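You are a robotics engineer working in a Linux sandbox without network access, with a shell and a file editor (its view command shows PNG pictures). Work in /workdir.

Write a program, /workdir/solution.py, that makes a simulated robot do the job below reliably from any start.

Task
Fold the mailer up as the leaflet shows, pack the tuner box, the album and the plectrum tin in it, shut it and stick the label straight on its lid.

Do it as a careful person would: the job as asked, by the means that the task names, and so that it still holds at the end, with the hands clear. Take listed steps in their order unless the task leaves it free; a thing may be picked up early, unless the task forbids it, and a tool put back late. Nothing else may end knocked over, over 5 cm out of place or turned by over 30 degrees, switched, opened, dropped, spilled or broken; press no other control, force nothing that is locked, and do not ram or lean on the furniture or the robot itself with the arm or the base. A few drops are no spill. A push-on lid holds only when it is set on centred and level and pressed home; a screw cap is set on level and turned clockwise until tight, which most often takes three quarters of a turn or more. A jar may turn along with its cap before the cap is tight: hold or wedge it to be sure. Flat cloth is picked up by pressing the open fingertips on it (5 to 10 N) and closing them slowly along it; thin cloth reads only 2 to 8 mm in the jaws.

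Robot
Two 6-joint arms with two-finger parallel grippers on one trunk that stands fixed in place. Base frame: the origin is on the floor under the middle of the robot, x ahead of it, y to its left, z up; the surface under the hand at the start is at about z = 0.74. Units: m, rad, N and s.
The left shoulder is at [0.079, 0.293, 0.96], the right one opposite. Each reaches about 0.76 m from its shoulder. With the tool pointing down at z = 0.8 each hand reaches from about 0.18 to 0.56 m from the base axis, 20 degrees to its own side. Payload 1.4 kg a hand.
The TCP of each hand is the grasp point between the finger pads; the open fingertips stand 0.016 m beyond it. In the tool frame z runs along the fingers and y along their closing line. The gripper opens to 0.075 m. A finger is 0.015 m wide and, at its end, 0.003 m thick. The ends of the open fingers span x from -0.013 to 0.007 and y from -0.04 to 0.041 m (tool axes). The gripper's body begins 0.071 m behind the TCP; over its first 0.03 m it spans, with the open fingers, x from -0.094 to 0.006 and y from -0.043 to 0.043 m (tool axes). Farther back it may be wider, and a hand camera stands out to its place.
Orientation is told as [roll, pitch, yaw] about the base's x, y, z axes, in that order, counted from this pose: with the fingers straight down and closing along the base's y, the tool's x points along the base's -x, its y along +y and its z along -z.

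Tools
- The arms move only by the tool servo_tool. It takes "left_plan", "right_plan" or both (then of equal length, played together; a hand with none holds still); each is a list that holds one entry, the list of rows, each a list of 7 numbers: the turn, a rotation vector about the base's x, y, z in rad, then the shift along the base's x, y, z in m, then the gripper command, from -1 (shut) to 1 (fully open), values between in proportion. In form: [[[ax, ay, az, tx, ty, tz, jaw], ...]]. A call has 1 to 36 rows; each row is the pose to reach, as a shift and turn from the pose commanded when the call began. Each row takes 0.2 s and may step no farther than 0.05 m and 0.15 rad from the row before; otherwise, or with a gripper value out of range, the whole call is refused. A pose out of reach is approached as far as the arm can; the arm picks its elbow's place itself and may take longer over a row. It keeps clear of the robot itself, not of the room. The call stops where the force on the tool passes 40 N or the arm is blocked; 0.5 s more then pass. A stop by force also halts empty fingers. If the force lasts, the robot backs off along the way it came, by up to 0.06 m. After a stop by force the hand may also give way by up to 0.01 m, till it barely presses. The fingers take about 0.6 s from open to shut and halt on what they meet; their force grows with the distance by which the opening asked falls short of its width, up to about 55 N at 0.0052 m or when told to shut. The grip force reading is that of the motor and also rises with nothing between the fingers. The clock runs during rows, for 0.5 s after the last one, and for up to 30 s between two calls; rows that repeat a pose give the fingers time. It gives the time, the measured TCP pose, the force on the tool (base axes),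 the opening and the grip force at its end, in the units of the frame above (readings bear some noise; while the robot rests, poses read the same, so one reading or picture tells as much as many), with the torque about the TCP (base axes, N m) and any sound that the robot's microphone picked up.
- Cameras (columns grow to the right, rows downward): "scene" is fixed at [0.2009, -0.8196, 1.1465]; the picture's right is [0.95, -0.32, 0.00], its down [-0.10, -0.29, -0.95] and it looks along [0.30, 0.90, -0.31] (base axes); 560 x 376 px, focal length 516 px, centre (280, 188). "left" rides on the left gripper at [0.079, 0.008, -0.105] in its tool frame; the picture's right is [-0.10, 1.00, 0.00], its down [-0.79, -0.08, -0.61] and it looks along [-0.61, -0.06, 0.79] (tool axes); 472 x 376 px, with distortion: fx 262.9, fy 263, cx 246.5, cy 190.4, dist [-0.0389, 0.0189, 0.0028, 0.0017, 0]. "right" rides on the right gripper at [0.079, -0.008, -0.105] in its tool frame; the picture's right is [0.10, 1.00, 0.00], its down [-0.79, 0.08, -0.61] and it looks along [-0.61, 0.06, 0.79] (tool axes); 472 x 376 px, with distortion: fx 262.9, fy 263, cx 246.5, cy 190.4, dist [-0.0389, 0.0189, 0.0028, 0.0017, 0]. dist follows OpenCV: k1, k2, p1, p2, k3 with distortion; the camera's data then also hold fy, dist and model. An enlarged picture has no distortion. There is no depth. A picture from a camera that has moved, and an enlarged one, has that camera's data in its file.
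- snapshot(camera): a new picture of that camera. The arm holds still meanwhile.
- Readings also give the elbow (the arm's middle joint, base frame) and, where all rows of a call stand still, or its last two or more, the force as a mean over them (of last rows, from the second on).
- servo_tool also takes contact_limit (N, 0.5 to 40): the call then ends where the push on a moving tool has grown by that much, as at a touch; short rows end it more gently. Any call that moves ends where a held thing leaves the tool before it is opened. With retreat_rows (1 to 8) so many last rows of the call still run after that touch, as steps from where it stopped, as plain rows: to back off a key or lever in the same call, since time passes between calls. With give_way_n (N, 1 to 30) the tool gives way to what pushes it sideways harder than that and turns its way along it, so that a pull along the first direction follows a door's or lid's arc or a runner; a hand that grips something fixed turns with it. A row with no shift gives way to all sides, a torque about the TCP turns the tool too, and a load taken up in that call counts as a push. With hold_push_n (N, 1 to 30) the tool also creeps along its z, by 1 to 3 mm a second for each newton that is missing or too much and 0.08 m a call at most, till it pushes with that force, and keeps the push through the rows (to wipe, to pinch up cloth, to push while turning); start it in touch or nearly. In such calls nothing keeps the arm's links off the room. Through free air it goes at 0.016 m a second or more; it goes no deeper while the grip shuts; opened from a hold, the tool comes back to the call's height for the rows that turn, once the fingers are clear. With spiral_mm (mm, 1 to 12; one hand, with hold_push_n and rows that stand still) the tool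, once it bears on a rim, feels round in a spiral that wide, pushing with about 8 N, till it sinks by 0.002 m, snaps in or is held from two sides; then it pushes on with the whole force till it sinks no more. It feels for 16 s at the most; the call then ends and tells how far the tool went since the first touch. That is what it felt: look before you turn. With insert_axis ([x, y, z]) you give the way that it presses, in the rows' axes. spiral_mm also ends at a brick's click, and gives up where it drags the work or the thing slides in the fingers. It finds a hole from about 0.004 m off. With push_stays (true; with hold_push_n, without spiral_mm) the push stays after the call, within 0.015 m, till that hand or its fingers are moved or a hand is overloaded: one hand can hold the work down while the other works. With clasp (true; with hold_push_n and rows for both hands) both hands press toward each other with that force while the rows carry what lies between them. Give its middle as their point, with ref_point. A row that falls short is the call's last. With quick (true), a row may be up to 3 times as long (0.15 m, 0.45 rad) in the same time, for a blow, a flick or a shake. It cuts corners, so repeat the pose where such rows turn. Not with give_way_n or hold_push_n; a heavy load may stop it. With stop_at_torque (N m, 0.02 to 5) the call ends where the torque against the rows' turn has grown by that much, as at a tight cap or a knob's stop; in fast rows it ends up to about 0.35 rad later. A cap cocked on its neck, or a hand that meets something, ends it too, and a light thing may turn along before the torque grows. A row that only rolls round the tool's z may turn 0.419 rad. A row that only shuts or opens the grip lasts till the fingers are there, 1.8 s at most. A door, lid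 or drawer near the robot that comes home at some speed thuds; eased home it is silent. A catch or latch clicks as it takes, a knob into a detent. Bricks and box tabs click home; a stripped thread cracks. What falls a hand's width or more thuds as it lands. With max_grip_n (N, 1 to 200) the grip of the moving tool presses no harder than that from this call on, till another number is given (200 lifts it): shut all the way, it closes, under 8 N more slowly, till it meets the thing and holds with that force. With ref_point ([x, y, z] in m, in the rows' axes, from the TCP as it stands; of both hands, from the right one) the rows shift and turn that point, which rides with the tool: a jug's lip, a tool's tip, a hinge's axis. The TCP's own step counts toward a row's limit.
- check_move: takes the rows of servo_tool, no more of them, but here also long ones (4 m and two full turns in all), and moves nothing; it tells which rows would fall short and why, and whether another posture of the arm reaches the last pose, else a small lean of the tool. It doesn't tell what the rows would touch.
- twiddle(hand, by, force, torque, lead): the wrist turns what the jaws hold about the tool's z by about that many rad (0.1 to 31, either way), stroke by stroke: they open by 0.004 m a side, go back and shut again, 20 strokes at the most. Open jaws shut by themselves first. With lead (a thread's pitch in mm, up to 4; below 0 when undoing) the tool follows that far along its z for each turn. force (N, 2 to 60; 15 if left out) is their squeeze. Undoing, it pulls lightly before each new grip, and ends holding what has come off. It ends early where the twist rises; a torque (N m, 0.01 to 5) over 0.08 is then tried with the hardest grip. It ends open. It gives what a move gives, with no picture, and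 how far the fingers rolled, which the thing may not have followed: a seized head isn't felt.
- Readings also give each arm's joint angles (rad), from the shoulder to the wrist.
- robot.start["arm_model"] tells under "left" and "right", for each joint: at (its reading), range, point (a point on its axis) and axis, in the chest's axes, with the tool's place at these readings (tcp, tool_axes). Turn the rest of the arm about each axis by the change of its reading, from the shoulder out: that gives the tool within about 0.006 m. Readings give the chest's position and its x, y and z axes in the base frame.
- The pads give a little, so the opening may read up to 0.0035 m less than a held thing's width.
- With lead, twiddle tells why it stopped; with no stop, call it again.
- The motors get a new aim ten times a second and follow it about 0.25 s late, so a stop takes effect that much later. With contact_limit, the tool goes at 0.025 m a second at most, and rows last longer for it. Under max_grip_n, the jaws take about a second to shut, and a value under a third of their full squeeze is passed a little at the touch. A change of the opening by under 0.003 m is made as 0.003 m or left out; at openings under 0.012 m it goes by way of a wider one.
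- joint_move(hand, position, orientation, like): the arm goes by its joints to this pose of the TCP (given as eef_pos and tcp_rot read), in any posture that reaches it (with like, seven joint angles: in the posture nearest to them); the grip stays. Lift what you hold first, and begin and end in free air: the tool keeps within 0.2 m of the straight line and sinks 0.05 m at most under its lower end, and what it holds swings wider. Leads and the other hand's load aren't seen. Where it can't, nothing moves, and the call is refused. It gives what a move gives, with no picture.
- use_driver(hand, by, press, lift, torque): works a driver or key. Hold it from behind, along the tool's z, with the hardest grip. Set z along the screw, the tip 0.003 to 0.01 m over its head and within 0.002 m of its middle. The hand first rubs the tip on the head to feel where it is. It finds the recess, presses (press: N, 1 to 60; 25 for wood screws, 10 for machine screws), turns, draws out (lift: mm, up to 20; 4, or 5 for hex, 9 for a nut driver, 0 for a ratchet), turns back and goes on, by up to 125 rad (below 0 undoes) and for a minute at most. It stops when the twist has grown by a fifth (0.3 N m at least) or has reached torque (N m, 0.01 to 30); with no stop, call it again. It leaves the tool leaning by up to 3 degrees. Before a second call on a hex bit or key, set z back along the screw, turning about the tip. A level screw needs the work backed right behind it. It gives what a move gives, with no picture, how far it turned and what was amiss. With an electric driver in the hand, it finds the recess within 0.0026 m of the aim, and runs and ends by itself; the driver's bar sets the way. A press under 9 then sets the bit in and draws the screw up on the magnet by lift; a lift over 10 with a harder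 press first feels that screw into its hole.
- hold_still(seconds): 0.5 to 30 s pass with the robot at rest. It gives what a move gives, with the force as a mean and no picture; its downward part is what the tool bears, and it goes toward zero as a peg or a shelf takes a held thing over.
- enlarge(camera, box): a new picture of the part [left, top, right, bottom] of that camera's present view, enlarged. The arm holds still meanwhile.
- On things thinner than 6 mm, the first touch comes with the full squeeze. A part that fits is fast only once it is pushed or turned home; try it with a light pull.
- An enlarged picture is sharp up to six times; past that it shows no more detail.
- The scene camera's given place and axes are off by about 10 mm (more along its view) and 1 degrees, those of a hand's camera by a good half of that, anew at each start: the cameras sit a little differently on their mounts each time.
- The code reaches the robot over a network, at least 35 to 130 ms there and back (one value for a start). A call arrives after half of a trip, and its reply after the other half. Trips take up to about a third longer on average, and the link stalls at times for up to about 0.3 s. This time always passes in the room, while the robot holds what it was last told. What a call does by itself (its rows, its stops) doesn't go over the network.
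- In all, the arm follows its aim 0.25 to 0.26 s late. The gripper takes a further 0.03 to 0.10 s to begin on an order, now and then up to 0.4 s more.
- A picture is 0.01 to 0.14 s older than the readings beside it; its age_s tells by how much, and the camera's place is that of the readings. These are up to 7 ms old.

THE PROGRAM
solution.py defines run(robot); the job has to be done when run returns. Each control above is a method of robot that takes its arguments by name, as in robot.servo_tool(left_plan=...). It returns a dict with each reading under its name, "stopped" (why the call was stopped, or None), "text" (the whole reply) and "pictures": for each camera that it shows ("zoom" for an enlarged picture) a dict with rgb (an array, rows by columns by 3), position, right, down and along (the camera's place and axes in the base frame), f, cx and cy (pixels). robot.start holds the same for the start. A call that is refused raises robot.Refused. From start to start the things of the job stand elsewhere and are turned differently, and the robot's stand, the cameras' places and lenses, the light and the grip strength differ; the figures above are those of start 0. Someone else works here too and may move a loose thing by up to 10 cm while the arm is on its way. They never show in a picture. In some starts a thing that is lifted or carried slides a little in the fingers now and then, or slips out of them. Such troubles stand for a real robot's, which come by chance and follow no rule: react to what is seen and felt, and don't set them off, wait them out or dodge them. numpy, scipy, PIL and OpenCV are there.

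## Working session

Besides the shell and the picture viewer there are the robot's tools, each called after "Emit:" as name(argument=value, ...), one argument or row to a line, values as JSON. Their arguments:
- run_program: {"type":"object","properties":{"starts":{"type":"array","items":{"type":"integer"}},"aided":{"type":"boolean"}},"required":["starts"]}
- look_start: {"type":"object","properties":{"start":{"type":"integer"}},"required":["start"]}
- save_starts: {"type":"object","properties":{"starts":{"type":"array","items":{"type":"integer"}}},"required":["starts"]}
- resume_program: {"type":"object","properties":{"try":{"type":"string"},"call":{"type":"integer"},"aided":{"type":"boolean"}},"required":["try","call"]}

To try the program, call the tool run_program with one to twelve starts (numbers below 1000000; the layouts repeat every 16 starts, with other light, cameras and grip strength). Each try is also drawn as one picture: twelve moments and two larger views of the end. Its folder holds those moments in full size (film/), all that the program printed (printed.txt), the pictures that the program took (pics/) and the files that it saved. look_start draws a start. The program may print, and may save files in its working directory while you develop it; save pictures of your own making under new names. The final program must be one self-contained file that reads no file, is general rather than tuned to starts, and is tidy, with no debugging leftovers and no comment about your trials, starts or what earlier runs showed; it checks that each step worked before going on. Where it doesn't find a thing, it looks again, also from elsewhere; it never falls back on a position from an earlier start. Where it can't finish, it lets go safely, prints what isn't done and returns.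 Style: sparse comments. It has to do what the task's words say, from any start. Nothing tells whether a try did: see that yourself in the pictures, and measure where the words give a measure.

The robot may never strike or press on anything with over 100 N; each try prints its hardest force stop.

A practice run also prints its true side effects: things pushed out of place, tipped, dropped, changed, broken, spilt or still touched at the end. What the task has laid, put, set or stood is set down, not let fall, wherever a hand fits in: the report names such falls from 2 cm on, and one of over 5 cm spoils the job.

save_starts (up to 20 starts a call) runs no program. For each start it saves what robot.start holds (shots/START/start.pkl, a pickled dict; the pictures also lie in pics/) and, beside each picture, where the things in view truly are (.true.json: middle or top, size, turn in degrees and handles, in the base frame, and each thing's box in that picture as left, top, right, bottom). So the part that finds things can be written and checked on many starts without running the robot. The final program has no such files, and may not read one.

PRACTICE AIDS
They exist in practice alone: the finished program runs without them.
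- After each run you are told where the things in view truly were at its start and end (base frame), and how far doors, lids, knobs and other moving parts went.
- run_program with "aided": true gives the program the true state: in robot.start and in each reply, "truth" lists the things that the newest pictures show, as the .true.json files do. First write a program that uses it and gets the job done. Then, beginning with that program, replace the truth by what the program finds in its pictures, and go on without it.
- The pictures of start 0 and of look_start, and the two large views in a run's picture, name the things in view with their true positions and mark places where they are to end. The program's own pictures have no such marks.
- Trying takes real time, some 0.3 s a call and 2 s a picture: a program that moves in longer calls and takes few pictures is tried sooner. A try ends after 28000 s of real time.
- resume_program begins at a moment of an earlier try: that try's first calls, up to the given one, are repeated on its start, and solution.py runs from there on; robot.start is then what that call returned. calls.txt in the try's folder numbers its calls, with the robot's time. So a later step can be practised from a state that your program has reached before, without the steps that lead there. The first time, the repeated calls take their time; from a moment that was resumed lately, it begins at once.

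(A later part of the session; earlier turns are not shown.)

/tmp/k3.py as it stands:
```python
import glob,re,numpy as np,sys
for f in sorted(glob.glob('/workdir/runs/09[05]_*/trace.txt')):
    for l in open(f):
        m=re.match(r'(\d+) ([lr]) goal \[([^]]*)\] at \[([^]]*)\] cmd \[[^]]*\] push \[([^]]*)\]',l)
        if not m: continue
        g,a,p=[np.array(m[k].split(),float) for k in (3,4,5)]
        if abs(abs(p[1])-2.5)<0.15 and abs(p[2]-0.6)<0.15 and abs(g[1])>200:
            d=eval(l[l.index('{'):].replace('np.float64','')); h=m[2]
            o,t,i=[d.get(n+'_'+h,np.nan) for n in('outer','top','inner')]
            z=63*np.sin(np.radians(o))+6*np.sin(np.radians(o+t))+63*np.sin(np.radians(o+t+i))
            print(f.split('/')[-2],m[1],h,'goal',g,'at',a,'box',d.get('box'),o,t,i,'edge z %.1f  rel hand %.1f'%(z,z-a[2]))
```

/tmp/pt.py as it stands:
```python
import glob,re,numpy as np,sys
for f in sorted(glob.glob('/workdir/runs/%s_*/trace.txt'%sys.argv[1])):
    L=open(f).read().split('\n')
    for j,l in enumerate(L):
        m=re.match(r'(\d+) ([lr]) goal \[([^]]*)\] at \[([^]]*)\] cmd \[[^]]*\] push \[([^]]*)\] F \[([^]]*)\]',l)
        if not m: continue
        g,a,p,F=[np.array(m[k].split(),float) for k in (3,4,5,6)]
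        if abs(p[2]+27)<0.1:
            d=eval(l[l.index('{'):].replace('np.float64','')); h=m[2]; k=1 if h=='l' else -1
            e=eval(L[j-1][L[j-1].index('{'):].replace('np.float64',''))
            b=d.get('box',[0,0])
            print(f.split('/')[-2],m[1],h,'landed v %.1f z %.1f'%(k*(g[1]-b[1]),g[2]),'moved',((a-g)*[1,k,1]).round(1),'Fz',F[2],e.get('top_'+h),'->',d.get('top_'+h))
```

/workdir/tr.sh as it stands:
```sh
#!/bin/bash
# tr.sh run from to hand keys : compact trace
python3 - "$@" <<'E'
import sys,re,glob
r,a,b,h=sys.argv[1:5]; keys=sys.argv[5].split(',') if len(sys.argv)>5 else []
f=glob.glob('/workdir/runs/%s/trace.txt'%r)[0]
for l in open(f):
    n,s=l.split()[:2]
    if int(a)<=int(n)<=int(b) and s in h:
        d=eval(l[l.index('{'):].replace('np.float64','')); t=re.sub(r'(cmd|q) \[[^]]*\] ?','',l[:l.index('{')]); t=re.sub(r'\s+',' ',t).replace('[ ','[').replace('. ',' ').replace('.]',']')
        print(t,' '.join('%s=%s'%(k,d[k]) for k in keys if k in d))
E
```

```bash
cd /workdir; cat src/dev.py; cat src/plan.py | sed -n 1,201p
```

```text
import pickle, base64, zlib, copy
np.set_printoptions(suppress=True,linewidth=200)
_f=[]
def log(*a):
    if not _f: _f.append(open('log.txt','w'))
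    _f[0].write(' '.join(map(str,a))+'\n'); _f[0].flush()
SHORT={'front wall':'front','back wall':'back','lid':'lid','tuck flap':'tuck'}
for _s in ('left','right'):
    for _a,_b in (('outer wall','outer'),('wall top','top'),('inner wall','inner'),('front ear','fear'),('back ear','bear'),('lid wing','wing'),('wing','wing')):
        SHORT[_s+' '+_a]=_b+'_'+_s[0]
def tangles(truth):
    d={SHORT.get(t['name'][7:],t['name'][7:]):t['now'] for t in truth or [] if 'now' in t}; n={t['name']:t for t in truth or []}
    if 'back' not in d and 'lid' in d and 'mailer' in n:
        p=app(inv(truthM(truth)),n['mailer lid']['centre']); d['back']=round(np.arctan2(p[2]-MID,p[0]-0.0665)/D-d['lid']*0.507,1)
    return d
def truthM(t):
    t={x['name']:x for x in t}; m=t['mailer']
    return pose(rv(Z*(m['yaw']+90)*D),[*m['centre'][:2],0.74])
class Tap:
    def __init__(s,robot,n=0): s.r=robot; s.n=n; s.start=robot.start; s.Refused=robot.Refused; s.truth=robot.start.get('truth'); s.b=None; s.keep=True; s.time=0
    def __getattr__(s,k):
        f=getattr(s.r,k)
        def g(**kw):
            r=f(**kw); s.n+=1
            s.truth=r.get('truth',s.truth); s.time=r.get('time_s',s.time)
            if r.get('stopped'): log('  !! call',s.n,'stopped:',str(r['stopped'])[:150])
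            for l in r['text'].split('\n'):
                if any(w in l.lower() for w in('sound','heard','click','thud','out of reach','leant')) and k!='check_move': log('  !! call',s.n,l[:200])
            if r.get('pictures') and s.keep and k in('snapshot','enlarge'):
                pickle.dump(dict(n=s.n,kw=kw,pic=next(iter(r['pictures'].values())),truth=r.get('truth'),state=state_of(s.b) if s.b else None),open('shot%04d.pkl'%s.n,'wb'))
            return r
        return g
def plain(o):
    if isinstance(o,View): return ('View',{k:(v.name if k=='arm' and v else v) for k,v in o.__dict__.items() if k not in('rgb','im','yellow','blocked')})
    if isinstance(o,dict) and any(isinstance(v,View) for v in o.values()): return ('Views',{k:plain(v)[1] for k,v in o.items()})
    if isinstance(o,dict) and any(isinstance(v,Block) for v in o.values()): return ('Blocks',{k:v.__dict__ for k,v in o.items()})
    return o
def state_of(b):
    d={k:plain(v) for k,v in b.__dict__.items() if k not in('robot','arms','left','right','reply','sights','carrier')}
    d['reply']={k:v for k,v in b.reply.items() if k not in('pictures','truth')}
    d['arms']={h:dict(a.__dict__,chain=a.chain.__dict__) for h,a in b.arms.items()}
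    d['n']=getattr(b.robot,'n',0)
    return copy.deepcopy(d)
def restore(d,robot=None,cls=None):
    cls=cls or globals().get('Job',World)
    b=cls.__new__(cls); b.clicks=0; b.loose={}; b.locked=set(); b.carrier=None; b.peeled=False; b.pinches=0; b.__dict__.update(d); b.arms={}
    for h,x in d['arms'].items():
        a=Arm.__new__(Arm); a.lever=np.zeros(3); a.__dict__.update(x); a.chain=Chain.__new__(Chain); a.chain.__dict__.update(x['chain']); b.arms[h]=a
    b.left,b.right=b.arms['left'],b.arms['right']
    for k,v in d.items():
        if isinstance(v,tuple) and v and isinstance(v[0],str) and v[0]=='View':
            w=View.__new__(View); w.__dict__.update(v[1]); w.arm=b.arms.get(w.arm); setattr(b,k,w)
        if isinstance(v,tuple) and v and isinstance(v[0],str) and v[0]=='Views':
            o={}
            for n,x in v[1].items():
                w=o[n]=View.__new__(View); w.__dict__.update(x); w.arm=b.arms.get(w.arm)
            setattr(b,k,o)
        if isinstance(v,tuple) and v and isinstance(v[0],str) and v[0]=='Blocks': setattr(b,k,{n:Block(**x) for n,x in v[1].items()})
    for n in PANELS: b.angles.setdefault(n,0.0)
    if robot is not None: b.robot=Tap(robot,d['n']); b.robot.b=b
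    return b
def begin(robot):
    if 'STATE' in globals(): return restore(pickle.loads(zlib.decompress(base64.b64decode(STATE))),robot)
    t=Tap(robot); t.b=globals().get('Job',World)(t); return t.b
def save(b,name):
    pickle.dump(state_of(b),open(name+'.state','wb')); log('== saved',name,'call',b.robot.n,'t',b.robot.time)
def tshow(b,tag=''):
    t=b.robot.truth or []
    log('   ',b.robot.n,tag,changed(b),*[(x['centre'],x['yaw'],x['tilt']) for x in t if x['name']=='mailer'])
_last={}
def changed(b):
    t=tangles(b.robot.truth); d={k:v for k,v in t.items() if abs(v-_last.get(k,0))>0.9}; _last.update(d); return d
def mshow(b,a,tag=''):
    M=b.M; f=lambda T:(app(inv(M),T[:3,3])*1000).round(1)
    log(b.robot.n,tag,a.name[0],'goal',f(a.goal),'at',f(a.at),'rot',(M[:3,:3].T@logr(a.at[:3,:3]@a.goal[:3,:3].T)/D).round(1),'F',(M[:3,:3].T@a.force).round(1),'w',a.width,changed(b))
def zoom(b,P,w=0.2,tag=''):
    v=b.zoom('scene',[app(b.M,P)],w/3); tshow(b,tag); return v

def gauge(b,truth=None):
    """ties truth to the robot's frame"""
    b.G=b.M@inv(truthM(truth or b.robot.truth)); cheat(b,b.robot.start.get('truth') or []); cheat(b)
def cheat(b,truth=None):
    truth=b.robot.truth if truth is None else truth
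    for t in truth:
        T=b.G@pose(rv(Z*t.get('yaw',0)*D),[*t.get('centre',[0,0])[:2],TABLE])
        if t['name']=='mailer': b.M=b.G@truthM(truth)
        if t['name'] in('tuner box','album','plectrum tin'): b.items[t['name']]=Block(T,t['size'])
        if t['name']=='label' and not len(b.fixed):
            if (T[0,1]<0): T=T@pose(rv(Z*np.pi),[0,0,0])
            b.fixed=np.vstack([Block(T@pose(np.eye(3),[0,0.026,0]),[0.12,0.118,0.075]).points(),Block(T@pose(np.eye(3),[0,0,0.073]),[0.076,0.114,0.002]).points()]); b.label=T
    b.angles.update({k:v*D for k,v in tangles(truth).items()})
def peek(b,P=(0.02,0,0.07),w=0.75,tag=''):
    zoom(b,P,w,tag); cheat(b)

_send=Body.send; _t=[]
def boxpos(b):
    for t in b.robot.truth or []:
        if t['name']=='mailer' and hasattr(b,'G'):
            E=inv(b.M)@b.G@truthM(b.robot.truth); return {'box':[round(float(x),1) for x in (*E[:2,3]*1000,yaw_of(E)/D,t.get('tilt',0))]}
    return {}
def _traced(b,rows,**o):
    r=_send(b,rows,**o)
    if not _t: _t.append(open('trace.txt','w'))
    if b.M is not None:
        f=lambda T:(app(inv(b.M),T[:3,3])*1000).round(1); g=lambda v:(b.M[:3,:3].T@v).round(1)
        for h in rows:
            a=b.arms[h]; print(b.robot.n,h[0],'goal',f(a.goal),'at',f(a.at),'cmd',f(a.cmd),'push',g(a.push),'F',g(a.force),'w',a.width,'q',(a.q/D).round(1),{k:v for k,v in tangles(b.robot.truth).items() if abs(v)>0.7}|boxpos(b),file=_t[0],flush=True)
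    return r
Body.send=_traced

def steps(b,p,keys,tag,**o):
    for k in keys:
        ok=b.follow(p,k if isinstance(k,(list,range)) else [k],**o); mshow(b,p.arm,(tag,k))
        if not ok: raise Failed(tag)

_look=World.look; _seen={}
_pic=World.picture
def _picture(b,*a):
    v=_pic(b,*a); t=b.robot.truth if hasattr(b.robot,'n') else None
    if t: _seen.update(tangles(t)); _seen.update({'M':truthM(t)} if any(x['name']=='mailer' for x in t) else {})
    return v
World.picture=_picture
def _logged_look(b,*a,**k):
    _seen.clear(); M0=b.M; f=_look(b,*a,**k); e=''
    if 'M' in _seen and hasattr(b,'G'):
        T=b.G@_seen['M']; e=((f.M-T)[:2,3]*1000).round(1),round(logr(f.M[:3,:3]@T[:3,:3].T)[2]/D,1)
    log('  look',b.robot.n,len(f.views),'share %.2f'%f.share,'moved',(app(inv(M0),f.M[:3,3])[:2]*1000).round(),round(logr(f.M[:3,:3]@M0[:3,:3].T)[2]/D,1),'err',*e,
        ' '.join('%s %d/%s(%.1f)'%(n,round(a/D),_seen.get(n),f.support[n]) for n,a in f.angles.items() if n in k or abs(a/D-_seen.get(n,a/D))>4))
    return f
World.look=_logged_look

def tcheck(b):
    """own estimates against the truth, in mm and degrees"""
    T={t['name']:t for t in (b.robot.start.get('truth') or [])}; T.update({t['name']:t for t in b.robot.truth or []}); o=[]
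    for n,P in [(n,i.T) for n,i in b.items.items()]+[('label',b.label)]:
        if n in T and P is not None:
            t=b.G@pose(rv(Z*(T[n]['yaw']+90*(n=='label'))*D),T[n]['centre']); o.append('%s %s %.0f'%(n[:5],((P-t)[:2,3]*1000).round(),((yaw_of(P)-yaw_of(t))/D+90)%180-90))
    log('  check',*o)
def where(M): return '(%.3f %.3f %.0f)'%(M[0,3],M[1,3],yaw_of(M)/D)

# ---- whole-job logging
VERB=False
def DEV(*a):
    log('    ',*[round(x,2) if isinstance(x,float) else x for x in a])
_plan=Hands.plan
def _logged_plan(b,arm,choices,smooth):
    import sys
    p=_plan(b,arm,choices,smooth); who=sys._getframe(1).f_code.co_name
    if max(p.costs)>12 or VERB: log('    plan',who,arm.name[0],p.choice,np.round(p.costs).astype(int))
    return p
Hands.plan=_logged_plan
_route=route
def route(arm,*a):
    Q,least=_route(arm,*a)
    if least<0.006: log('    route',arm.name[0],round(least,3))
    return Q,least
_sight=Hands.sight; _refine=Fit.refine; _fits=[]
def _logged_refine(f,*a,**k):
    _refine(f,*a,**k); _fits[:]=[f]
Fit.refine=_logged_refine
def _logged_sight(b,arm):
    M0=b.M; near=app(inv(M0),arm.at[:3,3])*[1,1,0]; S=_sight(b,arm); d=(app(S,near)-app(M0,near))*1000
    if _fits[0].share<0.55 or np.abs(d).max()>6 or VERB: log('    sight',b.robot.n,arm.name[0],round(_fits[0].share,2),d.round(1))
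    return S
Hands.sight=_logged_sight
_init=Failed.__init__
def _failed(e,*a): log('  FAILED:',*a); Exception.__init__(e,*a)
Failed.__init__=_failed
_held=Label.see_held_label
def _logged_held(b,arm,root,sag):
    r=_held(b,arm,root,sag); E=inv(ROOT)@r[0]; log('    held label',(E[:3,3]*1000).round(1),(logr(E[:3,:3])/D).round(1),round(r[1],2),round(r[2],2)); return r
Label.see_held_label=_logged_held
def truth_line(b):
    t={x['name']:x for x in b.robot.truth or []}; o=[]
    if 'mailer' in t:
        T=truthM(b.robot.truth); o.append(where(T))
        for n in (*ITEMS,'label'):
            if n in t:
                p=app(inv(T),t[n]['centre'])*1000
                if np.abs(p[:2]).max()<130: o.append('%s %s %.0f/%s'%(n[:5],p.round().astype(int),(t[n]['yaw']-yaw_of(T)/D+90)%180-90,t[n].get('tilt')))
    return ' '.join(o)
def drive(robot,last=99,tries=None):
    b=begin(robot); b.__dict__.setdefault('k',0); steps=b.steps()
    while b.k<min(len(steps),last+1):
        what,step,*args=steps[b.k]
        if tries==1:
            try: b.loose={}; trouble=step(*args)
            except Failed as e: trouble=e
        else: trouble=b.attempt(step,*args)
        if b.k==0 and robot.start.get('truth'): b.G=b.M@inv(truthM(robot.start['truth']))
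        if trouble: log('STOPPED at',b.k,what,trouble); print('STOPPED at',b.k,what,trouble); b.picture('scene'); return b
        b.k+=1; pickle.dump(state_of(b),open('s%02d.state'%b.k,'wb')); log('== %d %s | call %d t %.0f |'%(b.k,what,b.robot.n,b.robot.time),truth_line(b))
    print('DONE',b.k); return b


def surface(solid, step):
    """Points on the edges and faces of a piece given by two four-cornered ends."""
    a, b = solid[:4], solid[4:]
    spans = (a[0] - a[2], b[0] - b[2]), (a[0] - a[1], b[0] - b[1]), a - b
    i, j, k = np.meshgrid(*[np.linspace(0, 1, int(np.linalg.norm(s, axis=1).max() / step) + 2) for s in spans])
    on = (i % 1 == 0) | (j % 1 == 0) | (k % 1 == 0)
    i, j, k = i[on, None], j[on, None], k[on, None]
    ends = [(1 - i) * ((1 - j) * e[0] + j * e[1]) + i * ((1 - j) * e[2] + j * e[3]) for e in (a, b)]
    return (1 - k) * ends[0] + k * ends[1]


def panel_points(outline, step=0.011):
    rim = [a + (b - a) * t for a, b in zip(outline, np.roll(outline, -1, 0))
           for t in np.linspace(0, 1, int(np.linalg.norm(b - a) / 0.007) + 1, endpoint=False)]
    grid = np.stack(np.meshgrid(*map(np.arange, outline.min(0) + step / 2, outline.max(0), (step, step))), -1).reshape(-1, 2)
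    P = np.vstack([rim, grid[inside(outline, grid)]])
    return np.c_[P, np.full(len(P), MID)]


PANEL_POINTS = {n: panel_points(p[3]) for n, p in PANELS.items()}
STAND_POINTS = surface(np.array(slab(0.11, 0.15, -0.42, 0.42, 0.835) + slab(0.11, 0.15, -0.42, 0.42, 0.895)), 0.02)
NOTHING = np.zeros((0, 3))


def box_distance(P, low, high):
    d = np.maximum(np.subtract(low, P), P - high)
    return np.linalg.norm(np.maximum(d, 0), axis=-1) + np.minimum(d.max(-1), 0)


def rod_distance(P, a, b):
    a, d = a[:, None], (b - a)[:, None]
    t = np.clip(np.sum((P - a) * d, -1) / np.sum(d * d, -1), 0, 1)
    return np.linalg.norm(P - a - t[..., None] * d, axis=-1)


def arm_distance(R, t, joints, width, points):
    """Distances of points from the hand and forearm, for a batch of postures."""
    P = (points - t[:, None]) @ R
    x, y, z = P[..., 0], np.abs(P[..., 1]) - width / 2, P[..., 2]
    cuts = np.array(FINGER[::-1]).T
    sides = np.stack([x - 0.006, 0.72 * (np.interp(z, cuts[0], cuts[1]) - x), -y, y - np.interp(z, cuts[0], cuts[2]), z, -0.085 - z], -1)
    finger = np.linalg.norm(np.maximum(sides, 0), axis=-1) + np.minimum(sides.max(-1), 0)
    half = max(0.046, width / 2 + 0.03)
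    wrist = t + R @ WRIST
    motor = wrist + MOTOR * (joints[:, 4] - wrist)
    return np.min([
        finger, box_distance(P, (-0.098, -half, -0.11), (0.006, half, -0.085)),
        box_distance(P, (-0.02, -0.02, -0.15), (0.11, 0.02, -0.115)),
        rod_distance(points, t + R @ [-0.05, 0, -0.125], wrist) - 0.038,
        rod_distance(points, wrist, joints[:, 3]) - 0.045, np.linalg.norm(points - joints[:, 3:4], axis=-1) - 0.06,
        rod_distance(points, wrist, motor) - 0.041, rod_distance(points, joints[:, 3], joints[:, 2]) - 0.042], 0)


def arm_points(arm, q, width):
    R, t, joints, _ = arm.chain.batch(q[None])
    T, wrist = pose(R[0], t[0]), t[0] + R[0] @ WRIST
    rods = [(app(T, [-0.05, 0, -0.125]), wrist, 0.038), (wrist, joints[0, 3], 0.045), (joints[0, 3], joints[0, 2], 0.06),
            (wrist, wrist + MOTOR * (joints[0, 4] - wrist), 0.041)]
    return np.vstack([app(T, surface(s, 0.028)) for s in hand_solids(width)]
                     + [a + (b - a) * k + r * BALL for a, b, r in rods for k in np.linspace(0, 1, int(np.linalg.norm(b - a) / 0.04) + 2)] + [joints[0, 3] + 0.06 * BALL])


class Aim:
    """What one waypoint asks: the hand's point `on` at `at`, leanings (tool axis, direction, weight) and room."""

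    def __init__(self, at, on=(0, 0, 0), leans=(), opening=0.0, push=NO_PUSH, things=NOTHING, other=NOTHING,
                 firm=1.0, room=0.014, touch=True):
        self.at, self.on, self.leans, self.opening = np.array(at, float), np.array(on, float), leans, opening
        self.push, self.things, self.firm, self.room, self.touch = np.array(push, float), things, firm, room, touch
        self.robot = np.vstack([STAND_POINTS, other])
        self.robot_room = np.r_[np.full(len(STAND_POINTS), 0.025), np.full(len(other), 0.05)]
        self.corners = np.vstack(hand_solids(opening))


def motor_angles(arm, Q, push):
    R, t, joints, axes = arm.chain.batch(Q)
    return Q - arm.zero + np.cross(axes, t[:, None] - joints) @ push / KP


def aim_errors(arm, aim, q):
    """Weighted shortfalls of one waypoint at q and at small steps from it."""
    Q = q + np.vstack([np.zeros(6), 1e-4 * np.eye(6)])
    R, t, joints, _ = arm.chain.batch(Q)
    motor = motor_angles(arm, Q, aim.push)
    out = [(t + R @ aim.on - aim.at) * aim.firm / 0.001]
    out += [(R @ a - b) * w if np.ndim(b) else ((R @ a)[:, 2:] - b) * w for a, b, w in aim.leans]
    out.append(np.maximum(np.maximum(arm.chain.lo - motor, motor - arm.chain.hi) + 0.09, 0) * 60)
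    out.append(np.maximum(Q[:, 2:3] - 2.65, 0) * 15 + np.maximum(0.95 - np.minimum(Q, motor)[:, 2:3], 0) * 25)
    lowest = TABLE + (np.minimum(-0.25 * aim.corners[:, 2] - 0.006, 0.014) if aim.touch else aim.room)
    out.append(np.maximum(lowest - (aim.corners @ R[:, 2].T).T - t[:, 2:], 0) / 0.003)
    reach = np.linalg.norm(aim.things - t[0] - R[0] @ aim.on, axis=1)
    room = np.clip(0.35 * reach - 0.009, -0.008 if aim.touch else aim.room, aim.room)
    for state, points, room, scale in (((R, t, joints), aim.things, room, 0.004),
                                       (arm.chain.batch(motor)[:3], aim.robot, aim.robot_room, 0.003)):
        short = room - arm_distance(*[s[:1] for s in state], aim.opening, points)[0]
        worst = np.argsort(-short)[:min(np.sum(short > 0), 40)]
        weight = 1 / (scale * (1 + 0.25 * np.arange(len(worst))))
        out.append((room[worst] - arm_distance(*state, aim.opening, points[worst])) * weight)
    out = np.hstack(out)
    return out[0], (out[1:] - out[0]).T / 1e-4


def solve(arm, aims, Q, smooth=2.0, rounds=25, fixed=()):
    """Joint angles that best meet a row of aims, and what they still cost."""
    n = len(aims)
    S = np.kron(np.diff(np.eye(n), axis=0), np.eye(6)) * smooth
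    S = S.T @ S
    free = np.array([k not in fixed for k in range(n)])

    def weigh(Q):
        parts = [aim_errors(arm, a, q) if f else (np.zeros(6), 1e5 * np.eye(6)) for a, q, f in zip(aims, Q, free)]
        return sum(e @ e for e, _ in parts) + Q.ravel() @ S @ Q.ravel(), parts
    (cost, parts), damp = weigh(Q), 100.0
    for _ in range(rounds):
        H, g = S + damp * np.eye(6 * n), S @ Q.ravel()
        for k, (e, J) in enumerate(parts):
            H[6 * k:6 * k + 6, 6 * k:6 * k + 6] += J.T @ J
            g[6 * k:6 * k + 6] += J.T @ e
        step = np.linalg.solve(H, -g).reshape(n, 6)
        new = Q + step / np.maximum(1, np.abs(step).max(1, keepdims=True) / 0.3)
        for _ in range(2):
            new[free] = pull_in(arm, aims, new, [(e + J @ d)[:3] for (e, J), d in zip(parts, new - Q)])[free]
        trial = weigh(new)
        if trial[0] < cost:
            done = cost - trial[0] < 0.004 * cost + 0.01 and damp < 50
            Q, (cost, parts), damp = new, trial, max(damp / 4, 0.5)
            if done:
                break
        elif damp > 2e4:
            break
        else:
            damp *= 6
    return Q, [e @ e for e, _ in parts], cost


def pull_in(arm, aims, Q, errors):
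    """Takes the curvature out of a step, so that each point lies where the linear step meant it to."""
    R, t, joints, axes = arm.chain.batch(Q)
    p = t + np.einsum("kij,kj->ki", R, [a.on for a in aims])
    want = np.array([a.at + e * 0.001 / a.firm for a, e in zip(aims, errors)])
    J = np.cross(axes, p[:, None] - joints)
    return Q + (J @ np.linalg.solve(J.transpose(0, 2, 1) @ J + 1e-4 * np.eye(3), (want - p)[..., None]))[..., 0]


class Plan:
    """The cheapest of several ways (lists of aims) to do one thing."""

    def __init__(self, arm, choices, seeds=((0, -1.3), (0, 0), (0, 1.3)), smooth=2.0):
        self.arm, starts = arm, []
        for k, aims in enumerate(choices):
            bare = [Aim(a.at, a.on, a.leans, a.opening, a.push, firm=a.firm) for a in aims]
            d = aims[0].at - arm.chain.point[0]
            for swing, roll in seeds:
                Q = [np.array([-arm.side * np.arctan2(d[1], d[0]), 0.4, 1.5, 1.0, np.pi / 2 + swing, roll])]
                for a in bare:
                    Q.append(solve(arm, [a], Q[-1][None], rounds=12)[0][0])
                Q = np.array(Q[1:])
                if all(j != k or np.abs(Q - P).max() > 0.25 for _, j, P in starts):
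                    Q, _, cost = solve(arm, aims, Q, smooth, 6)
                    starts.append((cost, k, Q))
        ends = [(solve(arm, choices[k], Q, smooth), k) for _, k, Q in sorted(starts, key=lambda s: s[0])[:3]]
        (self.Q, self.costs, self.cost), self.choice = min(ends, key=lambda e: e[0][2])
        self.aims = choices[self.choice]
        self.poses = [arm.chain.fk(q) for q in self.Q]

    def swept(self, which=slice(None)):
        """The points that this arm's motors are told to pass."""
        return np.vstack([arm_points(self.arm, motor_angles(self.arm, q[None], a.push)[0], a.opening)
                          for q, a in zip(self.Q[which], self.aims[which])])


def clearance(arm, Q, width, points):
    return arm_distance(*arm.chain.batch(Q)[:3], width, points).min(1) if len(points) else np.ones(len(Q))


def between(Q, n):
    return np.vstack([np.linspace(a, b, n, endpoint=False) for a, b in zip(Q, Q[1:])] + [Q[-1]])


def route(arm, q0, q1, opening, things, other, room=0.025):
    """Postures that lead from q0 to q1 clear of everything, and the least room they leave."""
    A, B = arm.chain.fk(q0)[:3, 3], arm.chain.fk(q1)[:3, 3]
    n = int(np.clip(max(np.linalg.norm(B - A) / 0.03, np.abs(q1 - q0).max() / 0.2), 3, 12)) + 2
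    t = np.linspace(0, 1, n)[:, None]
    ends = clearance(arm, np.array([q0, q1]), opening, things)
    best = (-np.inf, None)
    for bulge in ([0, 0, 0.02], [0, 0, 0.08], [-0.06, 0, 0.08], [-0.03, 0.1 * arm.side, 0.08], [0, 0, 0.16]):
        P = A + t * (B - A) + np.sqrt(np.abs(np.sin(np.pi * t))) * bulge
        Q = q0 + t * (q1 - q0)
        Q[1:-1] = [arm.chain.ik(pose(arm.chain.fk(q)[:3, :3], p), q, 0.1)[0] for q, p in zip(Q[1:-1], P[1:-1])]
        aims = [Aim(p, opening=opening, things=things, other=other, firm=0.02, room=room, touch=False) for p in P]
        Q = solve(arm, aims, Q, 6.0, 12, (0, n - 1))[0]
        fine = between(Q, 3)
        least = min(clearance(arm, fine, opening, things).min() - min(ends.min(), 0.012) + 0.012,
                    clearance(arm, fine[2:-2], opening, aims[0].robot).min() + 0.002)
        best = max(best, (least, Q), key=lambda b: b[0])
        if least > 0.009:
            break
    return best[1], best[0]
```

```bash
cd /workdir; grep -n "" runs/096_start71/log.txt | sed -n 1,200p | cut -c1-220 | tail -70; ls runs/096_start71 | head -50
```

```text
1:== 1 find the blank | call 30 t 50 | (0.357 -0.152 -17)
2:     item tuner box 0.9505428 0.58
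3:     item album 1.0746988 0.86
4:     item plectrum tin 1.1670299 0.69
5:     label 1.6811458
6:     labelfit 0.88 [ -1.4  -1.7 -14.4   0.1]
7:== 2 find the things | call 42 t 80 | (0.357 -0.152 -17)
8:     item plectrum tin 1.187087 0.52
9:     item plectrum tin 1.2090981 0.4
10:     item tuner box 1.0698388 0.47
11:     item tuner box 1.0073068 0.43
12:     item album 0.99849355 0.69
13:     item album 1.03626 0.4
14:  look 132 3 share 0.85 moved [  6. -19.] -0.5 err [-0.3 -0.3] 0.3 
15:  look 152 3 share 0.85 moved [-1.  1.] 0.7 err [-0.7 -0.5] 0.5 
16:== 3 make room | call 152 t 298 | (0.365 0.023 -1)
17:  !! call 182 stopped: stopped in row 5 (right hand): the force on the tool passed its limit at 40 N (the readings are from after the stop); the commanded pose is now the me
18:  look 188 3 share 0.83 moved [ 1. -2.] -0.1 err [-0.7  0. ] 0.5 front 8/8.1(1.0)
19:  !! call 199 stopped: stopped in row 5 (left hand): the force on the tool passed its limit at 40 N (the readings are from after the stop); the commanded pose is now the mea
20:  look 213 3 share 0.85 moved [  0. -10.] -0.1 err [0.6 0.1] 0.5 front 87/86.4(0.9) fear_l -8/-7.9(0.9) fear_r -8/-7.9(0.9)
21:== 4 raise the front wall | call 213 t 425 | (0.361 0.015 -1)
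22:    plan back_plan l 0 [ 0  0  0  1  2  3  0  2  3  1  2 10  0  0  6 27 57  4]
23:    plan plan_hold r 0 [ 0 40]
24:  look 242 2 share 0.70 moved [ 2. -9.] -2.0 err [-1.8 -1.3] 0.6 back 4/4.4(0.4) wing_l 7/6.8(0.9)
25:  !! call 243 the right forearm leant on something, up to 4 N
26:  !! call 245 the right forearm leant on something, up to 6 N
27:  !! call 246 the right forearm leant on something, up to 5 N
28:  look 257 3 share 0.87 moved [ 2. -3.] -4.1 err [0.4 2.1] 0.5 back 88/88.0(0.5) lid 1/1.0(0.4) bear_l -15/None(0.8) wing_l 1/1.4(0.9) bear_r -14/-13.8(0.8)
29:== 5 raise the back wall | call 257 t 544 | (0.362 0.002 -8)
30:  look 268 3 share 0.80 moved [ 5. -0.] -1.6 err [-0.5  1.6] 0.2 
31:  look 274 3 share 0.86 moved [0. 0.] 0.1 err [-0.1  1.9] 0.3 front 87/None(0.9)
32:    plan front_ear_plan r 0 [56 55 55  0  1 18 20 12  2  0]
33:    plan front_ear_plan l 0 [ 0  0  0  0  0 28 32 23  8  5]
34:    plan front_ear_plan r 0 [56 55 55  0  1 18 20 27 52 67]
35:  look 300 3 share 0.81 moved [-2. 19.] 11.4 err [0.  1.3] 0.7 front 79/None(0.8) fear_l 88/87.0(0.7) fear_r 74/72.2(0.7)
36:== 6 fold the front ears in | call 300 t 649 | (0.368 0.040 8)
37:  look 311 3 share 0.83 moved [3. 5.] -0.3 err [-1.7  0.5] 0.5 
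38:  look 317 3 share 0.84 moved [1. 2.] -0.3 err [-0.9  2. ] 0.2 front 88/None(0.9)
39:  look 339 3 share 0.84 moved [ 3. -2.] 0.6 err [-0.6  2.5] 0.3 back 73/74.2(0.2) bear_l 81/81.2(0.8)
40:== 7 fold the left back ear in | call 339 t 732 | (0.370 0.026 -2)
41:  look 361 3 share 0.81 moved [-1. -0.] -0.2 err [-0.7  1.6] 0.4 back 70/None(0.4) bear_r 92/91.5(0.6)
42:== 8 fold the right back ear in | call 361 t 789 | (0.370 0.026 -2)
43:    sight 374 l 0.78 [ 5.3  6.7 -3.2]
44:    sight 383 l 0.77 [-6.6  2.9 -5. ]
45:  look 391 3 share 0.65 moved [ 7. -5.] -0.3 err [-0.8  1.4] -0.3 outer_l 87/83.7(0.4) top_l 7/14.0(0.1) bear_l 82/88.5(0.2)
46:  !! call 393 stopped: stopped in row 1 (left hand): the held thing left the tool; the commanded pose is now the measured one
47:  !! call 402 heard: click, click
48:  look 418 3 share 0.81 moved [3. 3.] -0.3 err [-0.8  2.6] 0.4 back 89/88.0(0.1) lid -2/0.7(0.6) outer_l 90/89.6(0.8) top_l 88/93.8(0.9) inner_l 91/85.6(0.7)
49:== 9 lock the left side | call 418 t 928 | (0.373 0.025 -4)
50:    sight 429 r 0.63 [-5.  -7.2  0.5]
51:  look 437 3 share 0.59 moved [4. 3.] 1.0 err [-1.1  1.8] 0.2 top_l 88/93.6(0.8) inner_l 91/85.7(0.0) outer_r 10/None(0.4) inner_r 6/-0.3(0.1)
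52:  FAILED: a side wall slipped off the finger
53:  look 448 3 share 0.81 moved [1. 2.] 0.1 err [0.  3.2] 0.4 top_l 88/93.6(0.9) inner_l 91/85.7(0.8) outer_r 4/None(0.8) top_r 16/None(0.4) inner_r 22/-0.3(0.8)
54:    sight 459 r 0.57 [-4.5 -7.5  0.9]
55:  look 467 3 share 0.56 moved [3. 2.] -0.2 err [0.2 0.9] 0.2 top_l 88/93.5(0.8) inner_l 91/85.9(0.1) outer_r 10/5.7(0.1)
56:  FAILED: a side wall slipped off the finger
57:  look 478 3 share 0.79 moved [1. 2.] -0.0 err [1.6 2.6] 0.2 top_l 88/93.5(0.9) inner_l 91/85.9(0.9) outer_r 5/None(0.6) top_r 16/None(0.4) inner_r 24/0.1(0.8)
58:  look 497 3 share 0.57 moved [1. 3.] 0.3 err [-0.2  1.2] 0.8 top_l 88/93.4(0.8) inner_l 91/86.0(0.0) outer_r 10/None(0.1) inner_r 6/0.2(0.2)
59:  FAILED: a side wall slipped off the finger
60:  look 508 3 share 0.76 moved [1. 2.] -0.1 err [1.3 3.4] -0.3 top_l 88/93.4(0.9) inner_l 91/86.0(0.8) outer_r 5/None(0.4) top_r 25/None(0.3) inner_r 16/0.2(0.8)
61:    plan side_plan r 0 [ 4  4  5  4  4  4  3  2  2  2  2  2  3  2  3  2  2  1  1  0  0  0  0 13]
62:    sight 511 l 0.54 [-3.2 -5.2 -2.5]
63:  look 527 3 share 0.57 moved [2. 3.] -0.1 err [0.3 1.4] 0.7 top_l 88/93.2(0.7) inner_l 91/86.2(0.0) outer_r 5/None(0.4) inner_r 6/0.2(0.0)
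64:  FAILED: a side wall slipped off the finger
65:STOPPED at 9 lock the right side a side wall slipped off the finger
calls.txt
film
film.png
log.txt
pics
printed.txt
s01.state
s02.state
s03.state
s04.state
s05.state
s06.state
s07.state
s08.state
s09.state
shot0003.pkl
shot0006.pkl
shot0009.pkl
shot0011.pkl
shot0013.pkl
shot0015.pkl
shot0017.pkl
shot0020.pkl
shot0022.pkl
shot0024.pkl
shot0026.pkl
shot0028.pkl
shot0030.pkl
shot0032.pkl
shot0035.pkl
shot0037.pkl
shot0039.pkl
shot0041.pkl
shot0042.pkl
shot0047.pkl
shot0068.pkl
shot0071.pkl
shot0091.pkl
shot0095.pkl
shot0112.pkl
shot0130.pkl
shot0131.pkl
shot0132.pkl
shot0150.pkl
shot0151.pkl
shot0152.pkl
shot0156.pkl
shot0186.pkl
shot0187.pkl
shot0188.pkl
```

```bash
cd /workdir; cat lib.py | head -40; cat ed.py; python3 /tmp/pt.py 095 | cut -c1-150; python3 /tmp/k3.py | grep -E "start7[01]" | cut -c1-200; ./tr.sh 095_start71 425 436 r box,outer_r,top_r,inner_r | cut -c1-200
```

```text
import pickle,glob,os,sys,json,time
for _n in open('/workdir/srcs').read().split(): exec(open('/workdir/'+_n).read())
np.set_printoptions(suppress=True,linewidth=200,precision=2)
def log(*a): print(*a)
def draw(view,C,angles,sc=1):
    im=cv2.resize(view.rgb[:,:,::-1],None,fx=sc,fy=sc,interpolation=cv2.INTER_CUBIC)
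    n,at,px,nm=visible_edges(view,frames(C,angles))
    for p in px: cv2.circle(im,tuple(np.round((p+0.5)*sc-0.5).astype(int).tolist()),1,(255,0,0),-1)
    return im
def mont(ims,cols,out='/workdir/pics/m.png'):
    H=max(i.shape[0] for i in ims);W=max(i.shape[1] for i in ims)
    M=np.zeros((H*((len(ims)+cols-1)//cols),W*cols,3),np.uint8)
    for k,i in enumerate(ims): M[k//cols*H:k//cols*H+i.shape[0],k%cols*W:k%cols*W+i.shape[1]]=i
    cv2.imwrite(out,M)
def sketch(items,M,views=('top','side','front'),S=900,W=400,H=380,label=''):
    """items: list of ('arm',arm,q,width) / ('box',M,angles) / ('pts',P)"""
    out=[]
    for vw in views:
        A={'top':np.array([[0,-1,0],[-1,0,0]]),'side':np.array([[1,0,0],[0,0,-1]]),'front':np.array([[0,-1,0],[0,0,-1]])}[vw]
        c={'top':[0.04,0,0],'side':[0.03,0,0.16],'front':[0,0,0.16]}[vw]
        im=np.full((H,W,3),255,np.uint8)
        px=lambda P:np.round(((app(inv(M),P)-c)@A.T*S+[W/2,H/2])*16).astype(np.int32)
        for it in items:
            if it[0]=='box':
                for n,T in panel_poses(it[2]).items():
                    o=PANELS[n][3]; cv2.polylines(im,[px(app(it[1]@T,np.c_[o,0*o[:,0]+MID]))],True,(0,140,200),1,cv2.LINE_AA,4)
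            elif it[0]=='pts':
                for p in px(it[1]): cv2.circle(im,tuple((p//16).tolist()),0,(90,90,90),-1)
            else:
                h,l=it[1].solids(it[2],it[3])
                for s in h+l[2:]: cv2.polylines(im,[cv2.convexHull(px(s))],True,(200,0,0) if it[1].side>0 else (0,130,0),1,cv2.LINE_AA,4)
        cv2.putText(im,label,(3,14),0,0.45,(0,0,0)); cv2.rectangle(im,(0,0),(W-1,H-1),(150,150,150)); out.append(im)
    return out
def offline(start=3):
    class Rb: pass
    r=Rb(); r.start=pickle.load(open(f'/workdir/shots/{start}/start.pkl','rb'))
    return globals().get('Job',World)(r)
def pshow(p,M):
    for a,T,c,q in zip(p.aims,p.poses,p.costs,p.Q):
        R=M[:3,:3].T@T[:3,:3]
def sub(f,a,b,n=1):
    f='/workdir/src/'+f+'.py'; s=open(f).read(); assert a in s,(f,a); open(f,'w').write(s.replace(a,b) if n==0 else s.replace(a,b,n))
def swap(f,start,end,new):
    f='/workdir/src/'+f+'.py'; s=open(f).read(); a=s.index(start); b=s.index(end,a+1) if end else len(s); open(f,'w').write(s[:a]+new+s[b:])
095_start56 385 l landed v 102.5 z 65.5 moved [-0.4  2.3 -0.9] Fz 25.9 81.3 -> 94.8
095_start56 445 r landed v 101.9 z 65.0 moved [-0.4  0.5  0.2] Fz 27.1 86.2 -> 94.9
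095_start59 471 l landed v 98.8 z 65.8 moved [-1.1  1.1 -2. ] Fz 25.4 80.7 -> 94.8
095_start59 512 r landed v 104.3 z 66.9 moved [0.4 0.4 0.2] Fz 25.5 80.2 -> 94.8
095_start65 360 l landed v 100.5 z 65.9 moved [-0.6 -2.7 -0.1] Fz 24.1 80.6 -> 94.7
095_start65 417 r landed v 101.1 z 69.0 moved [-1.8  0.9 -1.1] Fz 25.7 80.1 -> 94.2
095_start66 358 l landed v 101.9 z 66.2 moved [ 0.1 -1.6  0.7] Fz 25.1 80.5 -> 94.9
095_start66 398 r landed v 98.8 z 65.8 moved [-1.   0.6 -0.8] Fz 25.7 80.6 -> 94.2
095_start67 391 l landed v 100.9 z 64.7 moved [-1.8 -3.  -2.6] Fz 24.4 80.1 -> 94.9
095_start67 436 r landed v 100.0 z 65.5 moved [-2.2 -1.1 -1.9] Fz 24.9 84.3 -> 94.6
095_start68 492 l landed v 96.9 z 55.7 moved [-15.9  -5.8 -19.5] Fz 16.3 81.5 -> 81.5
095_start68 563 r landed v 102.5 z 65.8 moved [-1.7 -3.6 -0.7] Fz 23.1 81.7 -> 94.6
095_start69 406 l landed v 102.4 z 66.2 moved [-1.4  1.9 -1.4] Fz 24.9 80.0 -> 94.2
095_start69 446 r landed v 100.1 z 66.1 moved [-1.  -2.5 -1.8] Fz 24.4 80.2 -> 94.7
095_start70 371 l landed v 102.5 z 67.0 moved [-0.7 -0.4  0.5] Fz 25.9 81.2 -> 94.8
095_start71 401 l landed v 103.1 z 66.4 moved [-1.6  1.6 -1.3] Fz 24.2 79.7 -> 94.1
095_start77 435 l landed v 101.2 z 65.0 moved [-2.  -0.8 -2.6] Fz 27.3 80.6 -> 94.9
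095_start77 476 r landed v 105.6 z 67.7 moved [ 0.8 -1.6  0.4] Fz 26.1 79.5 -> 94.6
095_start78 360 l landed v 103.0 z 65.5 moved [-1.1  2.8 -1.7] Fz 24.5 79.9 -> 94.6
095_start78 398 r landed v 103.1 z 68.0 moved [-0.9 -1.8 -0.4] Fz 24.1 79.8 -> 94.8
095_start79 400 l landed v 100.6 z 64.8 moved [-1.3  0.5 -1.8] Fz 24.4 81.1 -> 94.9
095_start79 439 r landed v 100.6 z 67.9 moved [-1.7 -3.1  0.8] Fz 25.1 80.0 -> 94.7
095_start70 358 l goal [-26.8 228.5  18.7] at [-31.9 225.5  18.5] box [4.1, -7.4, 0.2, 0.0] 10.0 6.6 5.9 edge z 36.8  rel hand 18.3
095_start70 395 r goal [ -26.9 -228.5   21.2] at [ -29.1 -228.    22.2] box [-5.1, 5.7, -0.7, 0.0] 8.4 6.9 6.3 edge z 34.0  rel hand 11.8
095_start70 444 r goal [ -27.9 -227.8   21.3] at [ -33.9 -227.1   22.5] box [0.6, 9.0, 0.1, 0.0] 12.2 61.0 3.9 edge z 80.5  rel hand 58.0
095_start70 493 r goal [ -28.5 -227.7   21.6] at [ -28.1 -224.5   23.3] box [-1.1, 6.7, -1.1, 0.0] 12.0 60.8 3.8 edge z 80.1  rel hand 56.8
095_start70 525 r goal [ -28.6 -227.7   22.6] at [ -31.1 -223.7   24.8] box [-0.1, 7.7, -0.2, 0.0] 11.1 60.7 3.7 edge z 78.8  rel hand 54.0
095_start71 385 l goal [-26.4 228.4  18.8] at [-31.8 225.8  19.9] box [4.2, -6.3, -0.4, 0.0] 11.4 6.6 6.0 edge z 39.9  rel hand 20.0
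095_start71 426 r goal [ -27.7 -227.8   23.6] at [ -32.3 -226.2   23.9] box [-2.1, 3.2, -1.2, 0.0] 10.2 6.6 6.0 edge z 37.3  rel hand 13.4
095_start71 473 r goal [ -27.  -227.4   25.2] at [ -34.  -223.8   27.6] box [-0.5, 4.7, -1.2, 0.0] 2.4 87.0 38.0 edge z 58.7  rel hand 31.1
095_start71 522 r goal [ -27.3 -227.5   24.2] at [ -33.  -223.4   25.5] box [1.0, 4.3, -1.3, 0.0] 1.5 84.5 36.9 edge z 60.5  rel hand 35.0
095_start71 553 r goal [ -27.2 -227.5   25.9] at [ -35.3 -223.6   27.6] box [-2.0, 2.6, -1.0, 0.0] 1.3 85.3 37.3 edge z 59.7  rel hand 32.1
425 r goal [-30.3 -227.5 6.3] at [-31.5 -227.2 4.4] push [0 0 0] F [-1.9 -0.3 2.3] w 0.0  box=[-1.2, 5.2, -1.2, 5.0]
426 r goal [-27.7 -227.8 23.6] at [-32.3 -226.2 23.9] push [-0 2.5 0.6] F [2.2 -2.1 -2.3] w 0.0  box=[-2.1, 3.2, -1.2, 0.0] outer_r=10.2 top_r=6.6 inner_r=6.0
428 r goal [-8.4 -93.6 25.7] at [-19.9 -104.7 20.3] push [0 0 -2] F [-1.8 -3.4 2.8] w 0.0323  box=[3.7, 0.3, 0.2, 0.0] outer_r=2.3 top_r=156.5 inner_r=8.0
429 r goal [-8.3 -97.2 23 ] at [-19.3 -104.8 20 ] push [0 0 0] F [-1.9 -3.4 1.3] w 0.0254  box=[3.7, 0.3, 0.2, 0.0] top_r=156.7 inner_r=7.9
430 r goal [-8.4 -104.9 21 ] at [-16.8 -107.5 26.4] push [0 0 0] F [-3.1 4.7 11.1] w 0.0099  box=[3.7, 0.3, 0.2, 2.0] outer_r=-7.9 top_r=136.4 inner_r=30.8
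431 r goal [-8.4 -104.9 21 ] at [-17 -107 26] push [0 0 0] F [-2.3 5 8.8] w 0.009  box=[3.7, 0.3, 0.2, 2.0] outer_r=-7.3 top_r=130.0 inner_r=38.2
432 r goal [-8.4 -104.9 21 ] at [-17 -106.4 24.5] push [0 0 0] F [-1.8 3.4 6.7] w 0.0097  box=[3.7, 0.3, 0.2, 1.0] outer_r=-5.3 top_r=127.6 inner_r=41.1
433 r goal [-8.6 -104.9 15 ] at [-16.4 -104.8 20.4] push [0 0 -10] F [-2.4 -0.7 17.2] w 0.0088  box=[3.7, 0.3, 0.2, 0.0] top_r=108.6 inner_r=61.7
434 r goal [-8.6 -104.9 15 ] at [-16.8 -105.9 19.5] push [0 0 0] F [-1.7 -0.5 5 ] w 0.0073  box=[3.7, 0.3, 0.2, 0.0] top_r=108.7 inner_r=62.1
435 r goal [-16.8 -105.9 19.5] at [-17.7 -103.4 17.2] push [0 0 0] F [1.2 1.3 1.4] w 0.0202  box=[3.7, 0.3, 0.2, 0.0] top_r=123.5 inner_r=49.3
436 r goal [-16.8 -105.9 19.5] at [-17.5 -103 18.4] push [0 0 0] F [1.9 -0.3 2.2] w 0.0023  box=[3.7, 0.3, 0.2, 0.0] top_r=103.4 inner_r=70.9
```

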